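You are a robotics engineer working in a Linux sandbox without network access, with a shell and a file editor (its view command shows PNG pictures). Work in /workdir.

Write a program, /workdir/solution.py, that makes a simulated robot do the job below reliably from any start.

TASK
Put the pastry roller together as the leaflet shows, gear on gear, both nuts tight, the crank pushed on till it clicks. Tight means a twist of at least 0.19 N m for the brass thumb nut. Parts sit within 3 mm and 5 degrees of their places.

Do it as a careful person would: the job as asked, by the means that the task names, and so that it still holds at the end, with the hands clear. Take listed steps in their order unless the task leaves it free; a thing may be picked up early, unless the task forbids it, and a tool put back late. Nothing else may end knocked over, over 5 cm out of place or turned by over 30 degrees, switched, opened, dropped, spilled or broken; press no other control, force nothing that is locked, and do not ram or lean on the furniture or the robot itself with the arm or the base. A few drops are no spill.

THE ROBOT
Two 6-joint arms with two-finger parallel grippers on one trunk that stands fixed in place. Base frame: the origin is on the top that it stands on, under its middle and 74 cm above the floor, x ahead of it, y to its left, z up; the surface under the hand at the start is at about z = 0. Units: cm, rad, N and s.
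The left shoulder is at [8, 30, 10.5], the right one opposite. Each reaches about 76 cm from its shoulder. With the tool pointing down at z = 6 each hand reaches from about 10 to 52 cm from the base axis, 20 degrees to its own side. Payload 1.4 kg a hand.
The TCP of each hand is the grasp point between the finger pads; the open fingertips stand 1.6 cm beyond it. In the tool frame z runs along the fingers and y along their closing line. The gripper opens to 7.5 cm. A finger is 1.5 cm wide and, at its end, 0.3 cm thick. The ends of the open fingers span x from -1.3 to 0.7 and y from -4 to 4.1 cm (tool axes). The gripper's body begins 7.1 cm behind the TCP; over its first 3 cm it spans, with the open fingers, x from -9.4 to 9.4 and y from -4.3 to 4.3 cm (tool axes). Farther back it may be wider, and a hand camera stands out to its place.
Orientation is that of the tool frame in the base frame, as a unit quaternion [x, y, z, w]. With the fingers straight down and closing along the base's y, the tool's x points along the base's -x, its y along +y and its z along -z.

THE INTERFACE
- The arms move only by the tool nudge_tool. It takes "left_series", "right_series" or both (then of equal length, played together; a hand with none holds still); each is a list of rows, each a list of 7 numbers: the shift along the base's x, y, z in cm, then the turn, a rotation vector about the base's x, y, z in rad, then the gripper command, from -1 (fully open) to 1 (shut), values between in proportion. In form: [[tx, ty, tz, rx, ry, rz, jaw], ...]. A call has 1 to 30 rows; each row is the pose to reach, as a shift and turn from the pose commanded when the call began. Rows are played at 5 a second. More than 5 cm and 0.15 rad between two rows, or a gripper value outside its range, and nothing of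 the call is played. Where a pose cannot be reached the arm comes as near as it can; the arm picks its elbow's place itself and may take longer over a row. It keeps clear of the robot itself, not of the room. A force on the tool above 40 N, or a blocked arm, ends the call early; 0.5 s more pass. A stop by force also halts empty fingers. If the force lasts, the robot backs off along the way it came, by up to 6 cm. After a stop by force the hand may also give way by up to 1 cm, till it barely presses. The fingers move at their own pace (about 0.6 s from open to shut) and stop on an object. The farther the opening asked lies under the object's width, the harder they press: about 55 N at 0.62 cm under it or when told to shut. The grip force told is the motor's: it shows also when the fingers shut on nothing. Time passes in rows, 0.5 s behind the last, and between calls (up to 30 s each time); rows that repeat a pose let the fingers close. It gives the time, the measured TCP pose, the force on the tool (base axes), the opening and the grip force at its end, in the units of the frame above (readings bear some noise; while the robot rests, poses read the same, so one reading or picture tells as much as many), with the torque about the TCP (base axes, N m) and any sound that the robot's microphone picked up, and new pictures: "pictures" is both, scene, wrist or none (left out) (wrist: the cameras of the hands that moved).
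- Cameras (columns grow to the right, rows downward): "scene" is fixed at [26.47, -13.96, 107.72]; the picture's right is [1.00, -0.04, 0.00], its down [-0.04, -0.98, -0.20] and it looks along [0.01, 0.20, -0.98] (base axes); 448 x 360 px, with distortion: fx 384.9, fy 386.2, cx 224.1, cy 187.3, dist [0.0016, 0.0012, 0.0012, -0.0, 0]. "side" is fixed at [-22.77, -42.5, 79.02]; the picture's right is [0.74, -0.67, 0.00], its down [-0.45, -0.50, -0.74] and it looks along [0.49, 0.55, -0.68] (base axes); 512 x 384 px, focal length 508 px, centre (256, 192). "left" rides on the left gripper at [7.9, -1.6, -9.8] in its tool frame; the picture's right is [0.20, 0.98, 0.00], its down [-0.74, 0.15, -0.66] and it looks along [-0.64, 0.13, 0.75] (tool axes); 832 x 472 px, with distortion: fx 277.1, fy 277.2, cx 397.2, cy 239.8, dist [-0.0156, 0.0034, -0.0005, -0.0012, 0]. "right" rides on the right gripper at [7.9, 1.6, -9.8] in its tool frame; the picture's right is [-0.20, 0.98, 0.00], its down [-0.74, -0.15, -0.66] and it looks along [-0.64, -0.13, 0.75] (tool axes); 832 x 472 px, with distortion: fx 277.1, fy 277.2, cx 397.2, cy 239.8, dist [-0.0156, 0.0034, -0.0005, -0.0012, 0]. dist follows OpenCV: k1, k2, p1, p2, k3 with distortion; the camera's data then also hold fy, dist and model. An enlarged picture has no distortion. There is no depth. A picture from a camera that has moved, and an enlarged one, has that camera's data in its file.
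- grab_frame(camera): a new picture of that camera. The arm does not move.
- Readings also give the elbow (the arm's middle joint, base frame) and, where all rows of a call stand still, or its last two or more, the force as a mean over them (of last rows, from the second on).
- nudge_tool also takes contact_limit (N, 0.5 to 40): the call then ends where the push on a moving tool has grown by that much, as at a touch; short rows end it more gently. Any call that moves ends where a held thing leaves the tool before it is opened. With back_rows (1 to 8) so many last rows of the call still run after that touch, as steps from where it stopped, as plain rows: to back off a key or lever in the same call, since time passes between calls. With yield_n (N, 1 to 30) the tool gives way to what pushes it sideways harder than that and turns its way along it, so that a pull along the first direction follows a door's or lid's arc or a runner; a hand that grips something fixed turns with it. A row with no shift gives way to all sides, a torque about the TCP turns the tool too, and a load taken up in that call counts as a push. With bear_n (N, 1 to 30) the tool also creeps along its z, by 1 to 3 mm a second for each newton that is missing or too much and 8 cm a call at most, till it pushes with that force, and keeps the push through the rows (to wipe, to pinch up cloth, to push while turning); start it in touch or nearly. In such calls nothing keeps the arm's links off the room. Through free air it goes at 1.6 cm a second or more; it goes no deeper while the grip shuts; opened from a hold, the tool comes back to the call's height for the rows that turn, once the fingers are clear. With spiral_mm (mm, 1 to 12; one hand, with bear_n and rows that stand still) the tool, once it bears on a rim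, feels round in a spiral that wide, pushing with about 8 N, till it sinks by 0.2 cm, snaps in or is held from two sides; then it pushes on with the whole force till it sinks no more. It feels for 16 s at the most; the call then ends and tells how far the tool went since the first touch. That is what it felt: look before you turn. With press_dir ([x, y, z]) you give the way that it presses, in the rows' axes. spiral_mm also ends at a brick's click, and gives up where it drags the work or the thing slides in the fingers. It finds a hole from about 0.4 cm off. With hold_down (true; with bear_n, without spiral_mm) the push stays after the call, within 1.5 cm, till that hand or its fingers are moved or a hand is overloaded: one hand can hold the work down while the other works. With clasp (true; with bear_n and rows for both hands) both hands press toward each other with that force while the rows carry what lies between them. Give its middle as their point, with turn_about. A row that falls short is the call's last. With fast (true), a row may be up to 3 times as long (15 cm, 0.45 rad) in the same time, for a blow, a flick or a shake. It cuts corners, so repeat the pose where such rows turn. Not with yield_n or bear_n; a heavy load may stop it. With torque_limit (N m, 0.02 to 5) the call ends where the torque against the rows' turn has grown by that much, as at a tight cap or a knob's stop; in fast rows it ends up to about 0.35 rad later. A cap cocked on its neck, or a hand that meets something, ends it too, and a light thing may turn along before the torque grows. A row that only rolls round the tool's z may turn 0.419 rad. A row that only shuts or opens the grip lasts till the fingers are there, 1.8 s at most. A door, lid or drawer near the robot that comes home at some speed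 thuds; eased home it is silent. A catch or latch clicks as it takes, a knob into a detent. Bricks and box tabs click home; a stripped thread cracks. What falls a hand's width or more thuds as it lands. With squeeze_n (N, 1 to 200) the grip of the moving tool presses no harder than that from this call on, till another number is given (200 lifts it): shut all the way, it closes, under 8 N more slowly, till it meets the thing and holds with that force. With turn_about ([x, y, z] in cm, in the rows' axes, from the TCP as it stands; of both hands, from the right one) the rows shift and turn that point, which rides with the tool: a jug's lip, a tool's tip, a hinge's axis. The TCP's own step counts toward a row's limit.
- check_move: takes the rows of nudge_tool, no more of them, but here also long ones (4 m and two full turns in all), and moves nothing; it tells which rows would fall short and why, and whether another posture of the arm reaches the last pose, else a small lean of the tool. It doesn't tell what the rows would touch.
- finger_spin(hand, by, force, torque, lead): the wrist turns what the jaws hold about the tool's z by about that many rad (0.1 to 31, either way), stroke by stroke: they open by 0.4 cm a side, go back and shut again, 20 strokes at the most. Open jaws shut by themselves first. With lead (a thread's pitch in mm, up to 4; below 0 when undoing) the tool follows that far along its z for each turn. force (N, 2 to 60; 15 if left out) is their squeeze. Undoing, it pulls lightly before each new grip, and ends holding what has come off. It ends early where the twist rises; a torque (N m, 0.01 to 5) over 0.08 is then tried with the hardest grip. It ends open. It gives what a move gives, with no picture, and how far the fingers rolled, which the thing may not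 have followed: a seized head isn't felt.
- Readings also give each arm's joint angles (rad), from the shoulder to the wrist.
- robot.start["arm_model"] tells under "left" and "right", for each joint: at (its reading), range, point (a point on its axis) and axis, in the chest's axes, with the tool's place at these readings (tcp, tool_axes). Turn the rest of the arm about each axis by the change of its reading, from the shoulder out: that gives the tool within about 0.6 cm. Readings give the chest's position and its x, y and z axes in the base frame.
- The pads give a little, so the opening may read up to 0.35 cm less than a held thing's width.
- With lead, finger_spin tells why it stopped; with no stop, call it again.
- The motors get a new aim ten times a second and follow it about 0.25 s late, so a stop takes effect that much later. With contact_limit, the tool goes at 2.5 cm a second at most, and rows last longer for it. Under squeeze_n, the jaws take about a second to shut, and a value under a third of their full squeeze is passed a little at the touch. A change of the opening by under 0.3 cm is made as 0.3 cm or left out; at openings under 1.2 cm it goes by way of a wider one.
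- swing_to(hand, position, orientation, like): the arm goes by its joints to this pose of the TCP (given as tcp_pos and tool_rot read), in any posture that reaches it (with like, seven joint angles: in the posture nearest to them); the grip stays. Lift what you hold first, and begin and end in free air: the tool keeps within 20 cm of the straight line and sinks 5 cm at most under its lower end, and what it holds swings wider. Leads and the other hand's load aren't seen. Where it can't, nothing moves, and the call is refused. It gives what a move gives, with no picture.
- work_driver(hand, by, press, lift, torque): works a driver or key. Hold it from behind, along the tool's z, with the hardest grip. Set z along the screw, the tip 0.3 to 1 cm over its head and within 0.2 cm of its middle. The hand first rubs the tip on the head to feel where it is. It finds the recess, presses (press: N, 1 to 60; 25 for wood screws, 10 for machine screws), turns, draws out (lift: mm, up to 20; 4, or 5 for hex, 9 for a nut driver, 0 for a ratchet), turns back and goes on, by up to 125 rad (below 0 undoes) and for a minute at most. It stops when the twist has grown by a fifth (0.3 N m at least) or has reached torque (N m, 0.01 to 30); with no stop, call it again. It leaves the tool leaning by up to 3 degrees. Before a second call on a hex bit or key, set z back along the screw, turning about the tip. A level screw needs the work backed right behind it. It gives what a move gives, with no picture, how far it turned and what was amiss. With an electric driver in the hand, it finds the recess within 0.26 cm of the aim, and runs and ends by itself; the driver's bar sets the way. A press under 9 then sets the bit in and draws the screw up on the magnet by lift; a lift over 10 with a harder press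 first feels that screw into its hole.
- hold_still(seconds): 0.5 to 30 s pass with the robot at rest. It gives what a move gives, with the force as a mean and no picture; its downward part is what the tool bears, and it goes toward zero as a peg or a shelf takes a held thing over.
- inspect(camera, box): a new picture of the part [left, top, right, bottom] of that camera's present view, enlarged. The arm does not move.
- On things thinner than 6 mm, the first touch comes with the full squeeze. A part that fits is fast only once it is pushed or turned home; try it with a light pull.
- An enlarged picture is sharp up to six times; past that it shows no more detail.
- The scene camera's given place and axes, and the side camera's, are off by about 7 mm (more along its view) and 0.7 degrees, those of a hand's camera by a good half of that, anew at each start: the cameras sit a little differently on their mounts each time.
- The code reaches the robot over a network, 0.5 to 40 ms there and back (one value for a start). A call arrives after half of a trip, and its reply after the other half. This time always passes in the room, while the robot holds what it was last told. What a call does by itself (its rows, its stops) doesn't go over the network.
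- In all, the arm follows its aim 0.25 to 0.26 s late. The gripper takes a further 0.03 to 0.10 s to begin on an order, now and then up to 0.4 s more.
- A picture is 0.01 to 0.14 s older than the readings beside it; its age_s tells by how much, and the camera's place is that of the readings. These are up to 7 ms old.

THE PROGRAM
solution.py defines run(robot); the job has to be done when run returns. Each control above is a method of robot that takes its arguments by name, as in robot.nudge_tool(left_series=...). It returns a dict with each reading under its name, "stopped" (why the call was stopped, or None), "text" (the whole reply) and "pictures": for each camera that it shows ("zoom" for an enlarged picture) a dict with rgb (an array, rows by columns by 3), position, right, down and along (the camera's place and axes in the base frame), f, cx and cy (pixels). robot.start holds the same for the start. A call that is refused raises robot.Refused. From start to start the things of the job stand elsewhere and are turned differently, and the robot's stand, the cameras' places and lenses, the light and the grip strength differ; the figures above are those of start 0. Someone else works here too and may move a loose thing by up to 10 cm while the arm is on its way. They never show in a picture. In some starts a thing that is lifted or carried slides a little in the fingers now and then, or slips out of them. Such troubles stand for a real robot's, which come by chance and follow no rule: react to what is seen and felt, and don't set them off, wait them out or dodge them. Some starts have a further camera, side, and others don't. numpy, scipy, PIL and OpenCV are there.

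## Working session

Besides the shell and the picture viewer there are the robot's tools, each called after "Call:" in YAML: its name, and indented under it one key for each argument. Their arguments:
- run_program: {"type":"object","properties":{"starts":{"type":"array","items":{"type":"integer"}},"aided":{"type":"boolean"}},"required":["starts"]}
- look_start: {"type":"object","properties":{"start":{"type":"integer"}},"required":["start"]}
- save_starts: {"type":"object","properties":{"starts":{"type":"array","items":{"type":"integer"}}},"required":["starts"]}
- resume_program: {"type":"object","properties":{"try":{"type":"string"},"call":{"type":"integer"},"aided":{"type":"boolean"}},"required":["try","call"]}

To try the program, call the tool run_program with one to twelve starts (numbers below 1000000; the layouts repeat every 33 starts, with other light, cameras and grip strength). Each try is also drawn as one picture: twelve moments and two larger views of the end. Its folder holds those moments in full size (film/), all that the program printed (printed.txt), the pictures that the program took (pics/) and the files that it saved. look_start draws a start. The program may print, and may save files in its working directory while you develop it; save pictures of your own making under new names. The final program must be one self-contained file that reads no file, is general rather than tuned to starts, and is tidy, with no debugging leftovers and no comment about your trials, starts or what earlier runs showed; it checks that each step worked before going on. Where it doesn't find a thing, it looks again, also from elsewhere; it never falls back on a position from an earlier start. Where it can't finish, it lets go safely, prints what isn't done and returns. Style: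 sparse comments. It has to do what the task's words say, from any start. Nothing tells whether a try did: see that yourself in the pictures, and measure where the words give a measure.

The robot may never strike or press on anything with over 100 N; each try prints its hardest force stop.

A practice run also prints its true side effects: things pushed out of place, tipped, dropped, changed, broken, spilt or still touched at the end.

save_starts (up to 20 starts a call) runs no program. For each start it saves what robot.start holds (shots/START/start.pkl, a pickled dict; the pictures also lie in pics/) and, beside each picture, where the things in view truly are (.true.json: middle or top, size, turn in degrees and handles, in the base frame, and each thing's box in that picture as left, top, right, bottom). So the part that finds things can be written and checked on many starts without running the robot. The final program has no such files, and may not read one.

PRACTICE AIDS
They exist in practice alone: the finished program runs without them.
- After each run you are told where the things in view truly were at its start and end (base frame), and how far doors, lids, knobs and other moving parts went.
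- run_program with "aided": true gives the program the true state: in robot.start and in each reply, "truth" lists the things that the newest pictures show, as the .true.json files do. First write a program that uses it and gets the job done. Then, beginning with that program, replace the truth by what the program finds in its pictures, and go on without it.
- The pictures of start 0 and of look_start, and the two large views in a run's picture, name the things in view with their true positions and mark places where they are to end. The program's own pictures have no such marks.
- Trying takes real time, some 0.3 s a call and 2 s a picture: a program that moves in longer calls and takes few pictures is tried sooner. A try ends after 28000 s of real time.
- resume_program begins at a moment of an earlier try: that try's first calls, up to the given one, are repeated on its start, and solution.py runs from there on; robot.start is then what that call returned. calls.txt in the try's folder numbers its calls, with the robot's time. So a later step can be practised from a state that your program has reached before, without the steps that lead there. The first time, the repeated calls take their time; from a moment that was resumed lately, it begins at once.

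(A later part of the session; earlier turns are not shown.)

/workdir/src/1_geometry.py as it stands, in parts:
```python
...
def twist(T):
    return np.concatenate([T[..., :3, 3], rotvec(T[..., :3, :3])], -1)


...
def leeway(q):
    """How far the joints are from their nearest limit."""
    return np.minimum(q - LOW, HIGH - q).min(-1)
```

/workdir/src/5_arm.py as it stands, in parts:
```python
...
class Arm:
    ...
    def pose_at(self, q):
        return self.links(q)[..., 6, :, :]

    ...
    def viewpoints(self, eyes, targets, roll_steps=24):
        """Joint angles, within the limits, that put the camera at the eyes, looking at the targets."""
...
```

```bash
cd /workdir && cat src/3_shapes.py src/4_vision.py
```

```text
# The frame's own axes: x toward the crank, y away from the feed table.
CHEEK, SLOT, POST_TOP, STUD_TOP, STUD = 8.5, 2.0, 12.9, 15.6, 4.5
TRAY_FLOOR = 0.4


def frame_model():
    m = Model(0.3, 'green').box((-10.5, 10.5), (-7, 7), (0, 1.2))
    for side in (-1, 1):
        x = side * CHEEK
        m.box((x - 0.8, x + 0.8), (-1.4, 5.4), (1, 5.9))
        m.rod((x, -0.5, 12.5), (x, -0.5, 14.2), 0.29, 'steel').rod((x, STUD, 12.5), (x, STUD, 15.55), 0.27, 'steel')
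        for k in (-1, 1):
            m.box((x - 0.8, x + 0.8), (SLOT + 1.3 * k, SLOT + 3.4 * k), (5.8, POST_TOP))
            m.box((5 * side + 0.26 * k, 5 * side + 0.63 * k), (-6.37, -1.63), (1, 2.23))
            m.box((5 * side - 0.63, 5 * side + 0.63), (2 * k - 4, 2.37 * k - 4), (1, 2.23))
    return m.done(0.04)


def block_model(colour, height, notch):
    m = Model(0.12, colour)
    for xs, y in (((-1.35, -0.86), 1.7), ((-0.87, 0.87), 1.26), ((0.86, 1.35), 1.7)):
        m.box(xs, (-y, y), (0, height - notch))
        for k in (-1, 1) if notch else ():
            m.box(xs, (0.56 * k, y * k), (height - notch - 0.01, height))
    return m.done(0.02)


def roller_model(end):
    m = Model(0.25, 'steel').rod((-6.85, 0, 0), (6.85, 0, 0), 1.8).rod((-7.05, 0, 0), (7.05, 0, 0), 1.6)
    return m.rod((-11.02, 0, 0), (end, 0, 0), 0.49).rod((-11, 0, 0), (-10.2, 0, 0), 1.85, 'black').done()


def crank_model():
    m = Model(0.12, 'green').rod((0, 0, 0), (2.4, 0, 0), 1.1).box((1.7, 2.2), (0, 5), (-0.59, 0.59))
    m.rod((2.8, 4.4, 0), (6.6, 4.4, 0), 1.1, 'wood').rod((2.8, 4.4, 0), (7, 4.4, 0), 0.7, 'wood')
    return m.ring(0 * X, -X, 0.55).done()


def tray_model(length, width):
    m = Model(0.8).box((-length, length), (-width, width), (0, TRAY_FLOOR))
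    for k in (-1, 1):
        m.box((k * length, k * (length - 0.6)), (-width, width), (0.1, 1.2))
        m.box((-length, length), (k * width, k * (width - 0.6)), (0.1, 1.2))
    return m.done()


@functools.cache
def fingers_model(opening):
    """Both fingers in the tool's frame."""
    m = Model(0.3, 'black', halo=0.12, contour=True)
    cuts = ((1.6, (-0.73, 0.5), (0, 0.27)), (-1.09, (-3.05, 0.5), (0.065, 0.76)),
            (-4, (-4.9, 0.52), (0.135, 1.95)), (-7.1, (-9.4, 0.6), (0.2, 3.1)))
    for side in (-1, 1):
        faces = [[(x, side * (opening / 2 + y), z) for x in xs for y in ys] for z, xs, ys in cuts]
        for near, far in zip(faces, faces[1:]):
            m.convex(near + far)
    m.done()
    m.edges = m.edges[m.edges[:, 2] > -3.8]
    return m


def palm_model(camera):
    m = Model(0.8, halo=0.4).box((-9.4, 1), (-4.3, 4.3), (-8.8, -7.1)).box((-9.2, -6), (-2, 2), (-11.2, -8))
    m.rod((-4.4, 0, -8), (-4.4, 0, -20), 3.3).rod((-3, 0, -12), camera[:3, 3] - 1.2 * camera[:3, 2], 0.6)
    return m.convex(apply(camera, np.array(list(itertools.product((-1.4, 1.4), (-1.4, 1.4), (-2.7, -0.05)))))).done()


FRAME = frame_model()
BEARING = block_model('brass', 1.8, 1.12)
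SPACER = block_model('black', 3.8, 1.1)
PRESSURE = block_model('red', 1.44, 0)
CAP = Model(0.12, 'green').box((-0.9, 0.9), (-3.5, 3.5), (0, 1.1))
CAP.ring(2.5 * Y + 1.1 * Z, Z, 0.37).ring(-2.5 * Y + 1.1 * Z, Z, 0.37).done(0.01)
NUT = Model(0.1, 'brass').rod((0, 0, 0), (0, 0, 1.6), 1.28).ring(1.6 * Z, Z, 0.33).done()
LONG_ROLLER, SHORT_ROLLER = roller_model(12.4), roller_model(10.0)
FEED_TABLE = Model(0.2).box((-6, 6), (-2.1, 2.1), (6.5, 7.5), 'steel')
FEED_TABLE.box((-5.2, -4.8), (-1.93, 1.93), (0, 6.6)).box((4.8, 5.2), (-1.93, 1.93), (0, 6.6)).done(0.01)
CRANK = crank_model()
ARM_LINKS = {0: Model(1.5).rod((0, 0, 0), (0, 0, 14), 5).done(),
             1: Model(1.5).rod((0, 0, 0), (0, 0, 29), 4.2).done(),
             2: Model(1.5).rod((1, 0, 6), (26.5, 0, 6), 3.8).rod((0, 0, 0), (3, 0, 6), 3.8).done(),
             3: Model(1.2).rod((7.4, 0, -3.4), (7.4, 0, 6.5), 3.3).rod((0, 0, 0), (7.4, 0, 3), 3.6).done()}


# ------------------------------------------------------------------ vision

COLOURS = {
    'green': lambda r, g, b: (g - r - 0.05) / 0.15,
    'red': lambda r, g, b: (r - g - 0.45) / 0.25,
    'brass': lambda r, g, b: np.minimum(g - b - 0.4, 0.55 - r + g) / 0.2,
    'wood': lambda r, g, b: (r - b - 0.65) / 0.2,
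    'black': lambda r, g, b: (4.6 - np.maximum(r, g)) / 0.3,
    'steel': lambda r, g, b: (0.3 - np.abs(r - b)) / 0.15,
}


class Picture:
    """An undistorted picture with its camera; blockers are (model, pose) pairs that hide things."""

    def __init__(self, data, camera=None, blockers=()):
        self.rgb = np.asarray(data['rgb'], np.float32)
        self.f = np.array([data['f'], data.get('fy', data['f'])])
        self.c = np.array([data['cx'], data['cy']])
        if data.get('dist') is not None:
            K = np.array([[self.f[0], 0, self.c[0] - 0.5], [0, self.f[1], self.c[1] - 0.5], Z])
            maps = cv2.initUndistortRectifyMap(K, np.array(data['dist'], float), None, K,
                                               self.rgb.shape[1::-1], cv2.CV_32FC1)
            self.rgb = cv2.remap(self.rgb, *maps, cv2.INTER_CUBIC, borderMode=cv2.BORDER_REPLICATE).clip(0)
        if camera is None:
            u, _, v = np.linalg.svd(np.array([data['right'], data['down'], data['along']]).T)
            camera = pose(u @ v, data['position'])
        self.camera, self.blockers = camera, list(blockers)
        self.size = np.array(self.rgb.shape[1::-1])
        self.cache = {}

    def project(self, points):
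        """Pixels of points given in the camera's frame."""
        return self.f * points[..., :2] / np.maximum(points[..., 2:], 1) + self.c

    def inside(self, pixels, border=3):
        return np.all((pixels > border) & (pixels < self.size - border), -1)

    def scale(self, point):
        """Pixels per cm at a point."""
        return self.f[0] / max(4, apply(inv(self.camera), point[None])[0, 2])

    def layer(self, kind, level):
        """A map of the picture, shrunk by 2 ** level."""
        if (kind, level) not in self.cache:
            if kind == 'rgb':
                size = np.round(self.size / 2 ** level).astype(int)
                image = cv2.GaussianBlur(cv2.resize(self.rgb, size, interpolation=cv2.INTER_AREA), (0, 0), 0.7)
            elif kind == 'edges':
                image = np.log(self.layer('rgb', level) + 25)
                slope = cv2.Sobel(image, -1, 1, 0) / 4 + 1j * cv2.Sobel(image, -1, 0, 1) / 4
                doubled = np.sum(slope ** 2, -1)
                doubled /= np.abs(doubled) + 0.08 ** 2
                image = cv2.GaussianBlur(np.dstack([doubled.real, doubled.imag]).astype(np.float32), (0, 0), 0.9)
            elif kind == 'open':
                image = np.ones(self.layer('rgb', level).shape[:2], np.float32)
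                for model, T in self.blockers:
                    for corners in model.corners if model.contour else ():
                        pixels = self.project(apply(inv(self.camera) @ T, corners)) / 2 ** level
                        cv2.fillConvexPoly(image, cv2.convexHull(pixels.astype(np.int32)), 0)
                image = cv2.erode(image, np.ones((3, 3)))
            else:
                image = COLOURS[kind](*np.moveaxis(np.log(self.layer('rgb', level) + 10), -1, 0)).clip(0, 1)
            self.cache[kind, level] = image
        return self.cache[kind, level]

    def sample(self, kind, level, pixels):
        image = self.layer(kind, level)
        at = (pixels * (np.array(image.shape[1::-1]) / self.size) - 0.5).astype(np.float32)
        values = cv2.remap(image, at.reshape(len(at), -1, 2), None, cv2.INTER_LINEAR,
                           borderMode=cv2.BORDER_REPLICATE)
        return values.reshape(pixels.shape[:-1] + image.shape[2:])

    def hidden(self, points):
        """Whether a blocker stands before points of the base frame."""
        hidden, eye = np.zeros(len(points), bool), self.camera[:3, 3]
        for model, T in self.blockers:
            own = apply(inv(T), np.vstack([eye, points]))
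            rays = own[1:] - own[0]
            along = np.clip(rays @ (model.centre - own[0]) / np.sum(rays ** 2, 1), 0, 1)
            near = ~hidden & (norm(own[0] + along[:, None] * rays - model.centre) < model.radius + 0.2)
            if near.any():
                hidden[near] = model.hides(own[0], own[1:][near], model.halo)
        return hidden

    def visible(self, model, T):
        """The edge points of a model that can be seen, with their tangents, in its own frame."""
        eye = (inv(T) @ self.camera)[:3, 3]
        points, seen = outline(model.edges, eye, model.contour)
        local = apply(inv(self.camera) @ T, points)
        seen &= self.inside(self.project(local)) & (local[:, 2] > 2)
        seen[seen] = ~model.hides(eye, points[seen], -0.02 - model.bevel)
        seen[seen] = ~self.hidden(apply(T, points[seen]))
        return points[seen], model.edges[seen, 3:6]

    def normals(self, M, points, tangents):
        """Pixels and picture normals of edge points; M takes them to the camera's frame."""
        pixels = self.project(apply(M, points))
        along = unit(self.project(apply(M, points + 0.01 * tangents)) - pixels)
        return pixels, np.stack([-along[..., 1], along[..., 0]], -1)

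    def nearest_edges(self, pixels, normals, reach):
        """How far along each normal the likeliest edge lies, in pixels, and how clear it is."""
        level = int(np.clip(np.log2(reach / 3.5), 0, 4))
        step = 2.0 ** level
        offsets = np.arange(-np.ceil(reach / step) - 2, np.ceil(reach / step) + 2.1, 0.5) * step
        sideways = np.array([-1.5, 0, 1.5])[:, None] * step * (normals[:, None, ::-1] * [1, -1])
        profile = self.sample('rgb', level, (pixels[:, None] + offsets[:, None] * normals[:, None])[:, :, None]
                              + sideways[:, None]).mean(2)
        slope = norm(profile[:, 4:] - profile[:, :-4])
        contrast = (slope / (profile[:, 2:-2].mean(-1) + 25))[:, 1:-1]
        before, here, after, offsets = slope[:, :-2], slope[:, 1:-1], slope[:, 2:], offsets[3:-3]
        merit = ((here >= before) & (here > after)) * np.sqrt(contrast.clip(0, 0.5)) * np.exp(-(offsets / reach) ** 2)
        best = np.arange(len(pixels)), merit.argmax(1)
        fine = (before - after)[best] / np.minimum((before - 2 * here + after)[best], -1e-6)
        clear = np.clip((contrast[best] - 0.04) / 0.15, 0, 1) * (merit[best] > 0)
        return offsets[best[1]] + 0.25 * step * fine, clear


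def edge_equations(picture, model, T, reach):
    """Linear equations for a step of the pose that brings its edges onto the picture's."""
    points, tangents = picture.visible(model, T)
    if len(points) < 8:
        return None
    M = inv(picture.camera) @ T
    pixels, normals = picture.normals(M, points, tangents)
    local = apply(M, points)
    scale = picture.f[0] / np.median(local[:, 2])
    reach = max(2.0, reach * scale)
    misses, clear = picture.nearest_edges(pixels, normals, reach)
    pull = np.c_[normals, -np.sum(normals * local[:, :2], 1) / local[:, 2]] * picture.f[0] / local[:, 2:] @ M[:3, :3]
    noise = np.hypot(max(0.35, reach / 8), 0.008 * scale)
    return np.c_[pull, np.cross(points, pull)] / noise, misses / noise, clear * min(1, 40 / len(points))


def fit(pictures, model, T, spread, reach, prior=None):
    """Pulls a model onto the edges of pictures. spread is the covariance about the prior pose.

    Returns the pose, what the pictures told of it (an information matrix) and the share of edges found."""
    prior, belief = T if prior is None else prior, np.linalg.inv(spread)
    finest = 2 / max(p.scale(apply(T, model.centre[None])[0]) for p in pictures)
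    told, found = np.zeros((6, 6)), 0.0
    for reach in np.geomspace(max(reach, finest), finest, 3 + int(2.2 * np.log2(max(1, reach / finest)))):
        rows = [e for e in (edge_equations(p, model, T, reach) for p in pictures) if e]
        if not rows:
            return T, told * 0, 0.0
        J, misses, clear = map(np.concatenate, zip(*rows))
        off, step = twist(inv(prior) @ T), np.zeros(6)
        for width in (6, 4, 3, 2, 2, 2):
            weights = clear / (1 + ((misses - J @ step) / width) ** 2) ** 2
            told = J.T * weights @ J
            step = np.linalg.solve(told + belief, J.T * weights @ misses - belief @ off)
        T = T @ untwist(step)
        found = weights.sum() / sum(min(40, len(r[1])) for r in rows)
    return T, told, found


def spread_of(shifts, turns, centre=(0, 0, 0), axes=AXES):
    """Covariance of a pose from standard deviations along and about given axes through a centre."""
    A = np.kron(np.eye(2), axes)
    A[:3, 3:] = np.cross(centre, axes.T).T
    return A @ np.diag(np.r_[np.ones(3) * shifts, np.ones(3) * turns] ** 2) @ A.T


def thinned(array, most):
    return array[np.linspace(0, len(array) - 1, min(most, len(array))).astype(int)]


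def evidence(picture, model, poses, blur, samples=160):
    """For each pose: how well edges and colours agree, and the share of the model that is in view."""
    edges, skin, colours = thinned(model.edges, samples), thinned(model.skin, 80), thinned(model.colours, 80)
    level = int(np.clip(np.log2(blur * picture.scale(apply(poses[0], model.centre[None])[0])), 0, 4))
    results = []
    for M in np.array_split(inv(picture.camera) @ poses, len(poses) // 2000 + 1):
        eyes = inv(M)[:, :3, 3]
        points, facing = outline(edges, eyes, model.contour)
        pixels, n = picture.normals(M, points, edges[:, 3:6])
        weights = facing * picture.inside(pixels) * picture.sample('open', 1, pixels)
        field = picture.sample('edges', level, pixels)
        agree = field[..., 0] * (n[..., 0] ** 2 - n[..., 1] ** 2) + field[..., 1] * 2 * n[..., 0] * n[..., 1]
        edge = np.sum(agree * weights, 1) / np.maximum(weights.sum(1), 0.6 * facing.sum(1) + 1)
        in_view = weights.sum(1) / (facing.sum(1) + 1e-6)
        pixels = picture.project(apply(M, skin[:, :3]))
        facing = (np.sum((eyes[:, None] - skin[:, :3]) * skin[:, 3:], -1) > 0) & (colours != '')
        weights, shade = facing * picture.inside(pixels) * picture.sample('open', 1, pixels), 0
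        for colour in set(colours) - {''}:
            shade = shade + np.sum((picture.sample(colour, level, pixels) * weights)[:, colours == colour], 1)
        results.append(np.c_[edge, shade / np.maximum(weights.sum(1), 0.6 * facing.sum(1) + 1), in_view])
    return np.vstack(results).T


def merit(pictures, model, poses, blur, samples=160):
    edge, shade, in_view = np.moveaxis([evidence(p, model, poses, blur, samples) for p in pictures], 1, 0)
    return np.average(edge + 0.4 * shade, 0, in_view ** 2 + 1e-6)


def capture(pictures, model, T, spread, blur, tries=600):
    """Random search about a pose, narrowing on what looks best."""
    random, mean, belief = np.random.default_rng(0), np.zeros(6), np.linalg.inv(spread)
    for share in (1, 0.8, 0.6, 0.45, 0.35):
        steps = mean + random.normal(size=(tries, 6)) @ np.linalg.cholesky(spread).T
        steps[0] = mean
        merits = merit(pictures, model, T @ untwist(steps), blur * share)
        best = steps[np.argsort(0.002 * np.sum(steps @ belief * steps, 1) - merits)[:tries // 25]]
        mean, spread = best[0], np.cov(best.T) * 0.7 + spread * 0.08
    return T @ untwist(mean)
```

```bash
cd /workdir && cat src/5_arm.py tmp/lib.py tmp/f_cal2.py
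```

```text
# -------------------------------------------------------------------- arms

class Arm:
    """One arm. Joint angles are as the motors read them; poses are true ones, by the calibration."""

    def __init__(self, cell, side):
        self.cell, self.side = cell, side
        self.sign = 1 if side == 'left' else -1
        start = cell.robot.start
        self.base = shift(np.array(start['chest position']).round(1) * [1, 1, 0] + [6, 30 * self.sign, 0])
        self.take(start)
        view = Picture(start['pictures'][side])
        self.lens = view.f, view.c, view.size
        self.given_mount = inv(forward(self.base, self.q)) @ view.camera
        self.palm = palm_model(self.given_mount)
        self.calibrate(np.zeros(18))
        self.goal, self.aim = self.q.copy(), self.q.copy()
        self.lead, self.trim = np.zeros(6), np.zeros(6)
        self.width, self.held, self.grip = self.opening, None, None

    def calibrate(self, errors):
        self.errors, self.offset = errors, errors[:6]
        self.stand, self.mount = self.base @ untwist(errors[6:12]), self.given_mount @ untwist(errors[12:])

    def take(self, reply):
        self.reading = {key[len(self.side) + 1:]: value for key, value in reply.items() if key.startswith(self.side)}
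        self.q = inverse(self.base, pose(Rotation.from_quat(self.reading['tool_rot']).as_matrix(),
                                         self.reading['tcp_pos']))
        self.opening = self.reading['opening']

    def links(self, q):
        return chain(self.stand, q + self.offset + FLEX * gravity_torque(chain(self.base, q)))

    def pose_at(self, q):
        return self.links(q)[..., 6, :, :]

    def joints_for(self, T):
        q = inverse(self.stand, T) - self.offset
        return q - FLEX * gravity_torque(chain(self.base, q))

    def nearest(self, T):
        """Joint angles that reach the position of T, leaning the tool as far as the limits demand."""
        for _ in range(8):
            q = np.clip(self.joints_for(T), LOW + 0.04, HIGH - 0.04)
            T = pose(self.pose_at(q)[..., :3, :3], T[..., :3, 3])
        return q

    @property
    def tool(self):
        return self.pose_at(self.q)

    @property
    def camera(self):
        return self.tool @ self.mount

    def hand(self, tools, opening=None):
        opening = self.opening if opening is None else opening
        return [(fingers_model(round(opening * 10) / 10), tools), (self.palm, tools)]

    def body(self, q, opening=None, load=True):
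        links = self.links(q)
        tools = links[..., 6, :, :]
        parts = self.hand(tools, opening) + [(ARM_LINKS[i], links[..., i, :, :]) for i in (1, 2, 3)]
        return parts + ([(self.held.model, tools @ self.grip)] if self.held and load else [])

    def gaps(self, q, opening=None, ignore=(), load=True, most=2.0):
        return clearance(self.body(q, opening, load), self.cell.obstacles(self, ignore), most)

    # Moving

    def yielding(self, q, point, force, torque=(0, 0, 0)):
        """How far the aims must lie beyond the joints to exert a force at a point, and a torque."""
        J = jacobian(self.links(q), point)
        return np.einsum('...wj,...w->...j', J, np.concatenate(np.broadcast_arrays(force, torque), -1)) / STIFFNESS

    def play(self, path, extra=0.0, lead=True, **options):
        """Plays joint angles as rows, aiming ahead for friction and weight. Returns the last reply."""
        path, aims = np.atleast_2d(path), []
        for q in path:
            self.lead = np.clip(self.lead + 3 * (q - self.goal), -FRICTION_LAG, FRICTION_LAG) * lead
            self.goal = q
            aims.append(q + self.lead + self.trim)
        aims = aims + np.zeros_like(path) + extra
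        if self.held:
            centres = apply(self.pose_at(path) @ self.grip, self.held.model.centre[None])[:, 0]
            aims += self.yielding(path, centres, self.held.kind.weight * Z)
        aims = np.clip(aims, LOW + 0.003, HIGH - 0.003)
        steps = np.diff(forward(self.base, np.vstack([self.aim, aims])), axis=0)
        parts = np.maximum(norm(steps[:, :3, 3]) / 4.5, norm(steps[:, :3, :3].reshape(-1, 9)) / 0.18).astype(int) + 1
        aims = np.vstack([np.linspace(a, b, n + 1)[1:] for a, b, n in zip(np.vstack([self.aim, aims]), aims, parts)])
        while len(aims):
            now, poses = forward(self.base, self.aim), forward(self.base, aims[:30])
            turns = rotvec(poses[:, :3, :3] @ now[:3, :3].T)
            n = np.argmax(np.r_[norm(turns), 9] > 2.2)
            rows = np.c_[poses[:, :3, 3] - now[:3, 3], turns, np.full(len(poses), 1 - self.width / 3.75)][:n]
            reply = self.cell.call('nudge_tool', **{self.side + '_series': rows.tolist()}, **options)
            self.aim, aims = aims[n - 1], aims[n:]
            if reply['stopped']:
                self.forget_aim()
                break
        return reply

    def forget_aim(self):
        self.goal, self.aim, self.lead = self.q.copy(), self.q + self.trim, np.zeros(6)

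    def paced(self, corners, step):
        """Rows along joint-space corners, about step cm apart, starting and ending gently."""
        fine = np.vstack([np.linspace(a, b, 12)[:-1] for a, b in zip(corners, corners[1:])] + [corners[-1]])
        moves = np.diff(forward(self.base, fine), axis=0)
        lengths = np.maximum(norm(moves[:, :3, 3]), 24 * norm(moves[:, :3, :3].reshape(-1, 9)))
        way = np.r_[0, np.cumsum(np.maximum(lengths, 25 * np.abs(np.diff(fine, axis=0)).max(1)) + 1e-6)]
        n = int(way[-1] / step + 1.9)
        pace = np.minimum(np.minimum(np.arange(1, n + 1), np.arange(n, 0, -1)), 2.5)
        return np.array([np.interp(np.cumsum(pace) / pace.sum() * way[-1], way, joint) for joint in fine.T]).T

    def line(self, T, step=1.0, hold=1, **options):
        """Moves the tool straight to a pose."""
        corners = self.nearest(between(self.pose_at(self.goal), T, np.linspace(0, 1, 7)[1:]))
        path = self.paced(np.vstack([self.goal, corners]), step)
        return self.play(np.vstack([path] + [path[-1]] * hold), **options)

    def raised(self, q, height):
        T = self.pose_at(q)
        return self.nearest(shift(0, 0, max(0, height - T[2, 3])) @ T)

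    def travel(self, q, ignore=()):
        """Moves to joint angles along a way that keeps clear of everything."""
        ends = np.array([self.goal, q])
        opening = max(self.opening, self.width)
        tips, room = self.pose_at(ends)[:, :3, 3], self.gaps(ends, opening, ignore)
        random = np.random.default_rng(0)
        nodes = list(ends) + [self.raised(end, z) for end in ends for z in (12, 21, 29)]
        nodes += [self.raised(ends[0] + share * (ends[1] - ends[0]) + random.normal(0, 0.3, 6), 27)
                  for share in random.random(14)]

        @functools.cache
        def free(i, j):
            path = self.paced(np.array([nodes[i], nodes[j]]), 1.5)
            away = norm(self.pose_at(path)[:, None, :3, 3] - tips)
            needed = np.minimum((room - 0.15 + 0.2 * away).min(1), 1.8)
            return bool(np.all(self.gaps(path, opening, ignore) >= needed))

        ways = [(0, *via, 1) for n in range(3) for via in itertools.permutations(range(2, len(nodes)), n)]
        ways.sort(key=lambda way: sum(norm(nodes[i] - nodes[j]) + 0.05 for i, j in zip(way, way[1:])))
        for way in ways:
            if free(*way[:2]) and free(*way[-2:]) and free(*way[len(way) // 2 - 1:][:2]):
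                path = self.paced(np.array([nodes[i] for i in way]), 2.4 if self.held else 3.4)
                reply = self.play(np.vstack([path, q]))
                if reply['stopped'] and not self.held:
                    raise Failed(f'the {self.side} arm was stopped: {reply["stopped"]}')
                return reply
        raise Failed(f'no free way for the {self.side} arm')

    def park(self):
        self.travel(np.array([0.8 * self.sign, -0.55, 0.1, 1.45, 0, 0]))

    def jaws(self, width, **options):
        self.width = float(np.clip(width, 0, 7.5))
        return self.play([self.goal] * 3, **options)

    # Seeing

    def look(self, points=None, margin=0.0):
        """A picture of the hand's camera; with points, enlarged on them with a margin in cm."""
        if points is None:
            data = self.cell.call('grab_frame', camera=self.side)['pictures'][self.side]
        else:
            f, c, size = self.lens
            local = apply(inv(self.camera), np.atleast_2d(points))
            depth = np.maximum(local[:, 2:], 3)
            low = (f * (local[:, :2] - margin) / depth + c).min(0).clip(0, size - 40)
            high = (f * (local[:, :2] + margin) / depth + c).max(0).clip(low + 30, size)
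            box = [int(edge) for edge in (*low, *high)]
            data = self.cell.call('inspect', camera=self.side, box=box)['pictures']['zoom']
        picture = Picture(data, self.camera, self.hand(self.tool))
        picture.arm, picture.q, picture.opening = self, self.q, self.opening
        return picture

    def viewpoints(self, eyes, targets, roll_steps=24):
        """Joint angles, within the limits, that put the camera at the eyes, looking at the targets."""
        along = unit(targets - eyes)
        right = unit(np.cross(along, [0.1, 0.9, 0.4]))
        cameras = pose(np.stack([right, np.cross(along, right), along], -1), eyes)
        rolls = turn(Z, np.arange(roll_steps) * 2 * np.pi / roll_steps)
        q = self.joints_for((cameras[:, None] @ rolls).reshape(-1, 4, 4) @ inv(self.mount))
        return q[(leeway(q) > 0.06) & (np.abs(q[:, 0]) < 1.7)]
import pickle,sys,os,time,glob
for f in sorted(glob.glob('/workdir/src/[1-6]_*.py')): exec(compile(open(f).read(),f,'exec'))
np.set_printoptions(precision=3,suppress=True,linewidth=200)
Model.halo=getattr(Model,'halo',.05)
def draw(p,items,k=1,im=None,gamma=.75):
    if im is None: im=cv2.resize((255*np.clip(p.rgb/230,0,1)**gamma).astype(np.uint8),None,fx=k,fy=k,interpolation=cv2.INTER_CUBIC if k>1 else cv2.INTER_AREA)
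    for n,(m,T) in enumerate(items):
        P,t=p.visible(m,T)
        for e in(-.25,0,.25):
            for u,v in p.project(apply(inv(p.camera)@T,P+e*m.spacing*t))*k:
                if 0<=u<im.shape[1]-1 and 0<=v<im.shape[0]-1: im[int(v),int(u)]=[(255,0,255),(0,80,255)][n%2 if len(items)==2 else 0]
    return im
def sheet(ims,cols,name='/workdir/tmp/a.png',w=None):
    if w: ims=[cv2.resize(i,(w,int(i.shape[0]*w/i.shape[1])),interpolation=cv2.INTER_AREA) for i in ims]
    h=max(i.shape[0] for i in ims);w=max(i.shape[1] for i in ims)
    ims=[np.pad(i,((0,h-i.shape[0]),(0,w-i.shape[1]),(0,0))) for i in ims];ims+=[ims[0]*0]*(-len(ims)%cols)
    cv2.imwrite(name,np.vstack([np.hstack(ims[k:k+cols]) for k in range(0,len(ims),cols)])[...,::-1])
def bundle(views,build,par,free,reaches,prior=.3):
    """views: dicts(pics,T,spread[,prior]); build(par,view)->Model"""
    par0=dict(par);nv=len(views)
    for reach in reaches:
        rows=[];cache={}
        for vi,v in enumerate(views):
            v.setdefault('prior',v['T'].copy())
            for p in v['pics']:
                key=getattr(p,'key',0)
                if key not in cache: cache[key]=(build(par,key),[build({**par,k:par[k]+1e-6},key) for k in free])
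                m,ms=cache[key];T=v['T'];eye=(inv(T)@p.camera)[:3,3]
                e=edge_equations(p,m,T,reach)
                if e is None: continue
                allp,_=outline(m.edges,eye);P,_=p.visible(m,T)
                from scipy.spatial import cKDTree
                D=[]
                for m2 in ms:
                    q,_=outline(m2.edges,eye);d,i=cKDTree(q).query(P);dp=(q[i]-P)/1e-6;dp[d>1e-4]=0;D.append(np.sum(dp*e[0][:,:3],1))
                J=np.zeros((len(P),6*nv+len(free)));J[:,6*vi:6*vi+6]=e[0]
                if free: J[:,6*nv:]=np.array(D).T
                rows.append((J,e[1],e[2]))
        J,r,c=map(np.concatenate,zip(*rows));B=np.zeros((J.shape[1],)*2);off=np.zeros(J.shape[1])
        for vi,v in enumerate(views): B[6*vi:6*vi+6,6*vi:6*vi+6]=np.linalg.inv(v['spread']);off[6*vi:6*vi+6]=twist(inv(v['prior'])@v['T'])
        for j,k in enumerate(free): B[6*nv+j,6*nv+j]=1/prior**2;off[6*nv+j]=par[k]-par0[k]
        x=np.zeros(len(off))
        for width in(6,4,3,2,2,2):
            w=c/(1+((r-J@x)/width)**2)**2;H=J.T*w@J+B;x=np.linalg.solve(H,J.T*w@r-B@off)
        for vi,v in enumerate(views): v['T']=v['T']@untwist(x[6*vi:6*vi+6])
        for j,k in enumerate(free): par[k]+=x[6*nv+j]
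    sd=np.sqrt(np.diag(np.linalg.inv(H)))[6*nv:]
    print('med',np.median(np.abs(r[c>0])).round(2),'found',(w.sum()/c.sum()).round(2),' '.join(f'{k}={par[k]:.3f}±{s:.3f}' for k,s in zip(free,sd)))
exec(open('/workdir/tmp/f_cal.py').read().split("for (run,h),(B,W,fin,obs) in res.items():")[0])
def fk2(B,q,E):
    T=shift(B)
    for i in range(6): T=T@untwist(E[i])@pose(rot(q[...,i,None]*JOINT_AXES[i]),LINKS[i])
    return T@FLANGE
for (run,h),(B,W,fin,obs) in res.items():
    Q,Ts,I=map(np.array,zip(*obs));tau=grav(B,Q)
    Wt=np.array([np.linalg.cholesky(np.linalg.inv(np.linalg.inv(i)+spread_of(.02,.08*DEG))).T for i in I])
    for mode in('none','base','gain','len','axes','base+gain','all'):
        sd=np.zeros((6,6));g=0
        if 'base' in mode or mode=='all': sd[0]=[0,0,.3,.015,.015,0]
        if mode in('len','all'): sd[:,:3]=.2;sd[0,:2]=0
        if mode in('axes','all'): sd[1:,3:]=.01
        if 'gain' in mode or mode=='all': g=.02
        def err(x):
            M=MOUNT[h]@untwist(x[6:12])
            return twist(inv(fk2(B,Q+x[:6]+FLEX*tau+g*x[15:21]*(Q-Q.mean(0)),x[21:].reshape(6,6)*sd)@M@Ts)@W@flat(*x[12:15])),M
        def f(x):
            e,M=err(x);ef=twist(inv(M@fin[0]))
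            return np.r_[np.einsum('nij,nj->ni',Wt,e).ravel(),np.linalg.cholesky(fin[1]+1e-6*np.eye(6)).T@ef*.3,x[:6]/.05,x[6:9]/.4,x[9:12]/.008,x[12:14]/2,x[14]/.05,x[15:]]
        s=least_squares(f,np.zeros(57),loss='soft_l1',x_scale='jac');x=s.x;e=err(x)[0];E=x[21:].reshape(6,6)*sd
        print(run[-1],h[0],mode,'cost %.0f'%s.cost,'off',(x[:6]/DEG).round(1),'base',(E[0,2:5]*[1,57,57]).round(2),'gain%',(g*100*x[15:21]).round(1) if g else '','res',(np.median(np.abs(e),0)*1.48*[10,10,10,57,57,57]).round(2))
```

```bash
cd /workdir && cat tmp/f_cal.py; cat mont.py; cat shots/0/pics/000_scene.true.json | head -c 5000; cat runs/008_start0/printed.txt | tail -30; ls runs/007_start2
```

```text
exec(open('/workdir/tmp/lib.py').read())
MOUNT={'left':untwist(np.array([7.87,-1.5,-9.807,-.6,-.488,1.304])),'right':untwist(np.array([7.8,1.64,-9.777,-.516,-.633,1.689]))}
if not os.path.exists('tmp/cal2.pkl'):
  out=pickle.load(open('tmp/cal.pkl','rb'));res={}
  for (run,h),o in out.items():
    dd=pickle.load(open(f'/workdir/runs/{run}/data.pkl' if not run.startswith('runs') else run+'/data.pkl','rb'))
    ps=[p for p in dd['pics'] if p['tag']=='cal' and p['cam']==h];obs=[];B=np.array([6,30 if h=='left' else -30,0.])
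    p=[p for p in dd['pics'] if p['tag']=='jaw-1' and p['cam']==h]
    Ps=[Picture(x,MOUNT[h]) for x in p];S=spread_of(.4,.4*DEG,MOUNT[h][:3,3]);m=fingers_model(7.5)
    T=capture(Ps[1:],m,np.eye(4),S,.3);T,told,f=fit(Ps,m,T,S,.15,np.eye(4));print(run,h,twist(T),f,np.sqrt(np.diag(np.linalg.inv(told+np.linalg.inv(S)))));fin=(inv(MOUNT[h])@T,told)
    for C,T,s in o['obs']:
        p=[p for p in ps if norm(np.array(p['position'])-C[:3,3])<.01][0];P=Picture(p,np.eye(4),[(m,fin[0])])
        T2,told,f=fit([P],FRAME,T,spread_of(1,3*DEG),.5)
        q=inverse(B,pose(Rotation.from_quat(s[h+'_tool_rot']).as_matrix(),s[h+'_tcp_pos']))
        if f>.45: obs.append((q,T2,told))
    print(len(obs),np.sqrt(np.diag(np.linalg.inv(told))));res[run,h]=(B,o['W'],fin,obs)
  pickle.dump(res,open('tmp/cal2.pkl','wb'))
res=pickle.load(open('tmp/cal2.pkl','rb'))
def grav(B,q):
    L=chain(B,q);t=0
    for j,p,m in((1,(0,0,26.4),12.),(2,(24.5,0,6),10.),(6,(-3.5,0,-11),10.)):
        P=apply(L[...,j,:,:],np.array([p]))[...,0,:];t=t-m*jacobian(L,P)[...,2,:]*(np.arange(6)<=j)
    return t
for (run,h),(B,W,fin,obs) in res.items():
    Q,Ts,I=map(np.array,zip(*obs));tau=grav(B,Q)
    for mode in(0,1,2,3):
        Wt=np.array([np.linalg.cholesky(np.linalg.inv(np.linalg.inv(i)+spread_of(.03,.1*DEG))).T for i in I])
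        def err(x):
            M=MOUNT[h]@untwist(x[6:12]);fl=[0,FLEX,FLEX*x[15:21],FLEX*x[15:21]][mode]
            return twist(inv(forward(B,Q+x[:6]+fl*tau+(np.tanh(tau/3)*x[21:27]*.01 if mode==3 else 0))@M@Ts)@W@flat(*x[12:15])),M
        def f(x):
            e,M=err(x);ef=twist(inv(M@fin[0]))
            return np.r_[np.einsum('nij,nj->ni',Wt,e).ravel(),np.linalg.cholesky(fin[1]+1e-6*np.eye(6)).T@ef*.3,x[:6]/.05,x[6:9]/.4,x[9:12]/.008,x[12:14]/2,x[14]/.05,(x[15:21]-1)/2,x[21:]]
        s=least_squares(f,np.r_[np.zeros(15),np.ones(6),np.zeros(6)],loss='soft_l1');x=s.x;e=err(x)[0]
        print(run,h,mode,'cost %.0f'%s.cost,'off',(x[:6]/DEG).round(1),'m',x[6:9].round(2),'W',x[12:15].round(2),'fl',x[16:21].round(1),x[22:27].round(1) if mode==3 else '','res',(np.median(np.abs(e),0)*1.48*[10,10,10,57,57,57]).round(2))
import sys, cv2, numpy as np
# usage: mont.py out cols width files...
out, cols, w = sys.argv[1], int(sys.argv[2]), int(sys.argv[3])
ims=[cv2.imread(f) for f in sys.argv[4:]]
ims=[cv2.resize(i,(w,int(i.shape[0]*w/i.shape[1])),interpolation=cv2.INTER_CUBIC if w>i.shape[1] else cv2.INTER_AREA) for i in ims]
h=max(i.shape[0] for i in ims)
ims=[np.vstack([i,np.zeros((h-i.shape[0],w,3),np.uint8)]) for i in ims]
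for i,f in zip(ims,sys.argv[4:]): cv2.putText(i,f.split('/')[-1][:-4],(4,14),0,0.45,(0,255,255),1)
while len(ims)%cols: ims.append(np.zeros_like(ims[0]))
cv2.imwrite(out,np.vstack([np.hstack(ims[k:k+cols]) for k in range(0,len(ims),cols)]))
{"time_s": 0.0, "things": [{"name": "dough roller frame", "centre": [37.4, 11.5, 7.8], "size": [21.0, 14.0, 15.6], "yaw": -179.0, "tilt": 0, "foot_top_z": [0.0, 15.6], "box": [222, 150, 303, 203]}, {"name": "brass bearing", "centre": [24.0, 43.4, 1.3], "size": [2.7, 3.4, 1.8], "yaw": -90.0, "tilt": 0, "foot_top_z": [0.4, 2.2], "box": [202, 68, 214, 79]}, {"name": "brass bearing", "centre": [30.8, 43.4, 1.3], "size": [2.7, 3.4, 1.8], "yaw": -90.0, "tilt": 0, "foot_top_z": [0.4, 2.2], "box": [225, 67, 237, 79]}, {"name": "spacer block", "centre": [24.0, 37.0, 2.3], "size": [2.7, 3.4, 3.8], "yaw": -90.0, "tilt": 0, "foot_top_z": [0.4, 4.2], "box": [202, 85, 215, 100]}, {"name": "spacer block", "centre": [30.8, 37.0, 2.3], "size": [2.7, 3.4, 3.8], "yaw": -90.0, "tilt": 0, "foot_top_z": [0.4, 4.2], "box": [226, 85, 238, 99]}, {"name": "pressure block", "centre": [24.0, 30.6, 1.1], "size": [2.7, 3.4, 1.4], "yaw": -90.0, "tilt": 0, "foot_top_z": [0.4, 1.9], "box": [204, 109, 216, 120]}, {"name": "pressure block", "centre": [30.8, 30.6, 1.1], "size": [2.7, 3.4, 1.4], "yaw": -90.0, "tilt": 0, "foot_top_z": [0.4, 1.9], "box": [227, 108, 239, 119]}, {"name": "long-axle roller", "centre": [30.3, -18.1, 2.3], "size": [3.6, 3.6, 23.4], "yaw": 172.0, "tilt": 90, "foot_top_z": [0.5, 4.1], "box": [232, 240, 252, 332]}, {"name": "short-axle roller", "centre": [23.5, -15.9, 2.3], "size": [3.6, 3.6, 21.0], "yaw": 171.0, "tilt": 90, "foot_top_z": [0.4, 4.1], "box": [206, 238, 226, 320]}, {"name": "feed table", "centre": [41.5, -14.1, 4.2], "size": [12.0,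 4.2, 7.5], "yaw": -98.0, "tilt": 0, "foot_top_z": [0.4, 7.9], "box": [272, 243, 295, 294]}, {"name": "cheek cap", "centre": [41.5, 43.6, 1.0], "size": [1.8, 7.0, 1.1], "yaw": -90.0, "tilt": 0, "foot_top_z": [0.4, 1.5], "box": [254, 68, 267, 75]}, {"name": "cheek cap", "centre": [41.5, 37.8, 1.0], "size": [1.8, 7.0, 1.1], "yaw": -90.0, "tilt": 0, "foot_top_z": [0.4, 1.5], "box": [256, 88, 268, 93]}, {"name": "crank", "centre": [38.8, -26.9, 1.5], "size": [6.6, 2.2, 7.0], "yaw": -8.0, "tilt": 90, "foot_top_z": [0.4, 2.6], "box": [263, 303, 288, 334]}, {"name": "brass thumb nut", "centre": [38.0, 31.0, 1.2], "size": [2.6, 2.6, 1.6], "yaw": -90.0, "tilt": 0, "foot_top_z": [0.4, 2.0], "box": [253, 105, 262, 115]}, {"name": "brass thumb nut", "centre": [44.5, 31.0, 1.2], "size": [2.6, 2.6, 1.6], "yaw": -90.0, "tilt": 0, "foot_top_z": [0.4, 2.0]}, {"name": "grey tray", "centre": [34.5, 37.0, 0.6], "size": [22.0, 30.0, 1.2], "yaw": -90.0, "tilt": 0, "foot_top_z": [0.0, 1.2], "box": [193, 62, 297, 130]}]}unreachable [ 0.19  0.1  -0.57  1.57  0.25 -0.45]
unreachable [ 0.19  0.1  -0.57  1.57  0.25 -0.45]
plain xy [1.4] z [2.08] last [1.04 2.17 2.21 0.52 0.72 1.95 1.74 0.83] mean [0.26 0.7  1.83]
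lag xy [1.35] z [0.55] last [1.12 2.39 1.38 0.85 1.96 1.24 1.7  0.17] mean [ 0.44  0.73 -0.55]
iter xy [1.1  0.56 0.87 0.68 0.79 0.71] z [0.53 0.53 0.83 0.71 0.61 0.48] last [0.65 0.93 0.5  0.34 0.52 1.04 0.86 0.87] mean [0.17 0.19 0.1 ]
iter.5 xy [1.64 0.83 0.9  0.76 0.49 0.65] z [0.76 1.14 0.81 0.71 0.38 0.28] last [0.69 1.02 0.53 0.93 0.61 0.54 0.66 0.18] mean [ 0.08  0.17 -0.18]
dither3 xy [1.13] z [0.87] last [1.54 1.12 0.58 0.89 1.45 1.18 0.93 1.33] mean [ 0.64  0.85 -0.87]
dither6 xy [1.19] z [1.11] last [1.13 0.68 1.08 1.21 1.84 1.26 1.39 0.9 ] mean [ 0.77  0.59 -1.04]
ditherc xy [1.08] z [0.71] last [1.12 1.08 1.04 0.9  1.22 1.41 1.28 0.59] mean [ 0.29  0.74 -0.59]
calls.txt
data.pkl
film
film.png
pics
printed.txt
solution.py
```

View /workdir/start0/pics/000_scene.png

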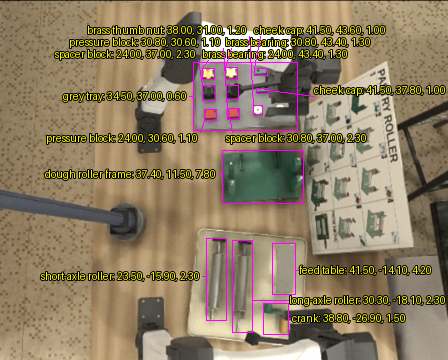

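View /workdir/start0/pics/000_side.png

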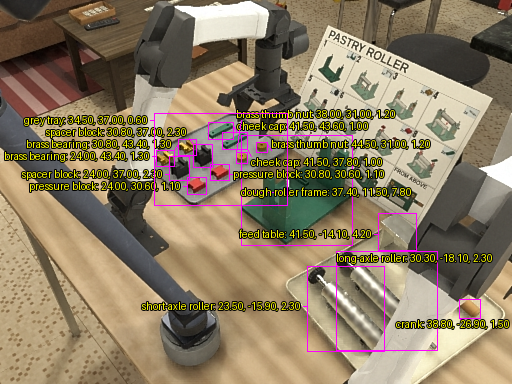

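```bash
cd /workdir && cat tmp/t4.py; cat > tmp/t5.py <<'E'
exec(open('/workdir/tmp/lib.py').read())
class C: pass
c=C();c.robot=C();c.robot.start=pickle.load(open('shots/0/start.pkl','rb'))
print(c.robot.start.keys())
for side in('left','right'):
  a=Arm(c,side);s=a.sign
  print(a.q,twist(a.given_mount))
  for e,t in(((24,28,40),(33,34,0)),((26,14,40),(33,4,0)),((20,42,40),(32,54,0)),((26,22,42),(40,10,0))):
    q=a.viewpoints(np.array([e])*[1.,s,1],np.array([t])*[1.,s,1])
    print(e,len(q))
    for x in q[::2]: print('  ',x,a.pose_at(x)[:3,3],leeway(x).round(2))
E
python tmp/t5.py
```

```text
exec(open('/workdir/tmp/lib.py').read())
class R: start=pickle.load(open('/workdir/shots/0/start.pkl','rb'))
class C: robot=R
for side in('left','right'):
  a=Arm(C,side);s=a.sign
  print('park',a.pose_at(np.array([0.8*s,-0.55,0.1,1.45,0,0]))[:3,3],a.links(np.array([0.8*s,-0.55,0.1,1.45,0,0]))[2,:3,3])
  for eye,t in(((24,28,40),(33,34,0)),((24,28,40),(36,30,0)),((26,14,40),(33,4,0)),((22,18,42),(36,5,0)),((20,42,40),(32,54,0)),((30,25,36),(34,25,0)),((20,24,45),(36,20,0))):
    q=a.viewpoints(np.array([eye])*[1.,s,1],np.array([t])*[1.,s,1])
    print(side,eye,t,len(q),[(a.pose_at(x)[:3,3].round(0),x.round(1)) for x in q[[0,-1]]] if len(q) else '')
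dict_keys(['stopped', 'text', 'time', 'left_tcp_pos', 'left_tool_rot', 'left_force', 'left_wrist_torque', 'left_opening', 'left_finger_force', 'left_joint angles', 'left_elbow', 'right_tcp_pos', 'right_tool_rot', 'right_force', 'right_wrist_torque', 'right_opening', 'right_finger_force', 'right_joint angles', 'right_elbow', 'chest position', 'chest axes', 'pictures', 'arm_model'])
[-0.011  0.441 -0.232  1.382 -0.006 -0.011] [ 7.858 -1.489 -9.796 -0.598 -0.486  1.305]
(24, 28, 40) 2
   [ 0.666 -0.823  0.514  1.227 -0.646 -1.966] [27.13  29.79  27.878] 0.09
(26, 14, 40) 3
   [-1.226 -0.297  0.253  1.259  0.793  1.865] [28.431 11.218 27.906] 0.19
   [-0.152 -0.103  0.121  1.395 -0.93  -1.275] [28.154 10.598 28.013] 0.14
(20, 42, 40) 3
   [ 1.454 -0.679  0.567  1.083 -0.93  -1.769] [23.827 45.638 28.509] 0.29
   [-0.03  -0.478  0.435  1.416  1.004  1.638] [23.313 45.841 28.416] 0.12
(26, 22, 42) 3
   [-1.036 -0.48   0.33   1.221  0.843  1.917] [30.126 18.985 30.433] 0.14
   [ 0.218 -0.319  0.282  1.303 -1.046 -1.42 ] [30.042 18.378 30.578] 0.23
[ 0.01   0.46  -0.283  1.432  0.008  0.01 ] [ 7.797  1.659 -9.768 -0.512 -0.632  1.691]
(24, 28, 40) 1
   [-0.712 -0.742  0.465  1.307  0.707  1.781] [ 27.042 -29.607  27.87 ] 0.23
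(26, 14, 40) 3
   [ 0.17  -0.421  0.437  0.981  0.867  1.899] [ 28.136 -10.624  28.042] 0.16
   [ 0.148 -0.207  0.232  1.261  0.931  1.464] [ 28.039 -10.625  28.025] 0.27
(20, 42, 40) 3
   [-1.46  -0.428  0.365  1.374  0.963  1.261] [ 23.833 -45.369  28.471] 0.16
   [ 0.03  -0.506  0.455  1.377 -1.007 -1.709] [ 23.467 -45.842  28.503] 0.16
(26, 22, 42) 4
   [-0.218 -0.309  0.271  1.327  1.046  1.385] [ 29.875 -18.345  30.574] 0.21
   [ 1.034 -0.489  0.338  1.204 -0.841 -1.948] [ 30.183 -18.857  30.529] 0.11
```

```bash
cd /workdir && python mont.py tmp/a.png 4 400 $(for s in 1 3 5 6 7 10 12 14 18 21 25 29; do cp shots/$s/pics/000_scene.png /tmp/s$s.png; echo /tmp/s$s.png; done)
```

```text
(no output)
```

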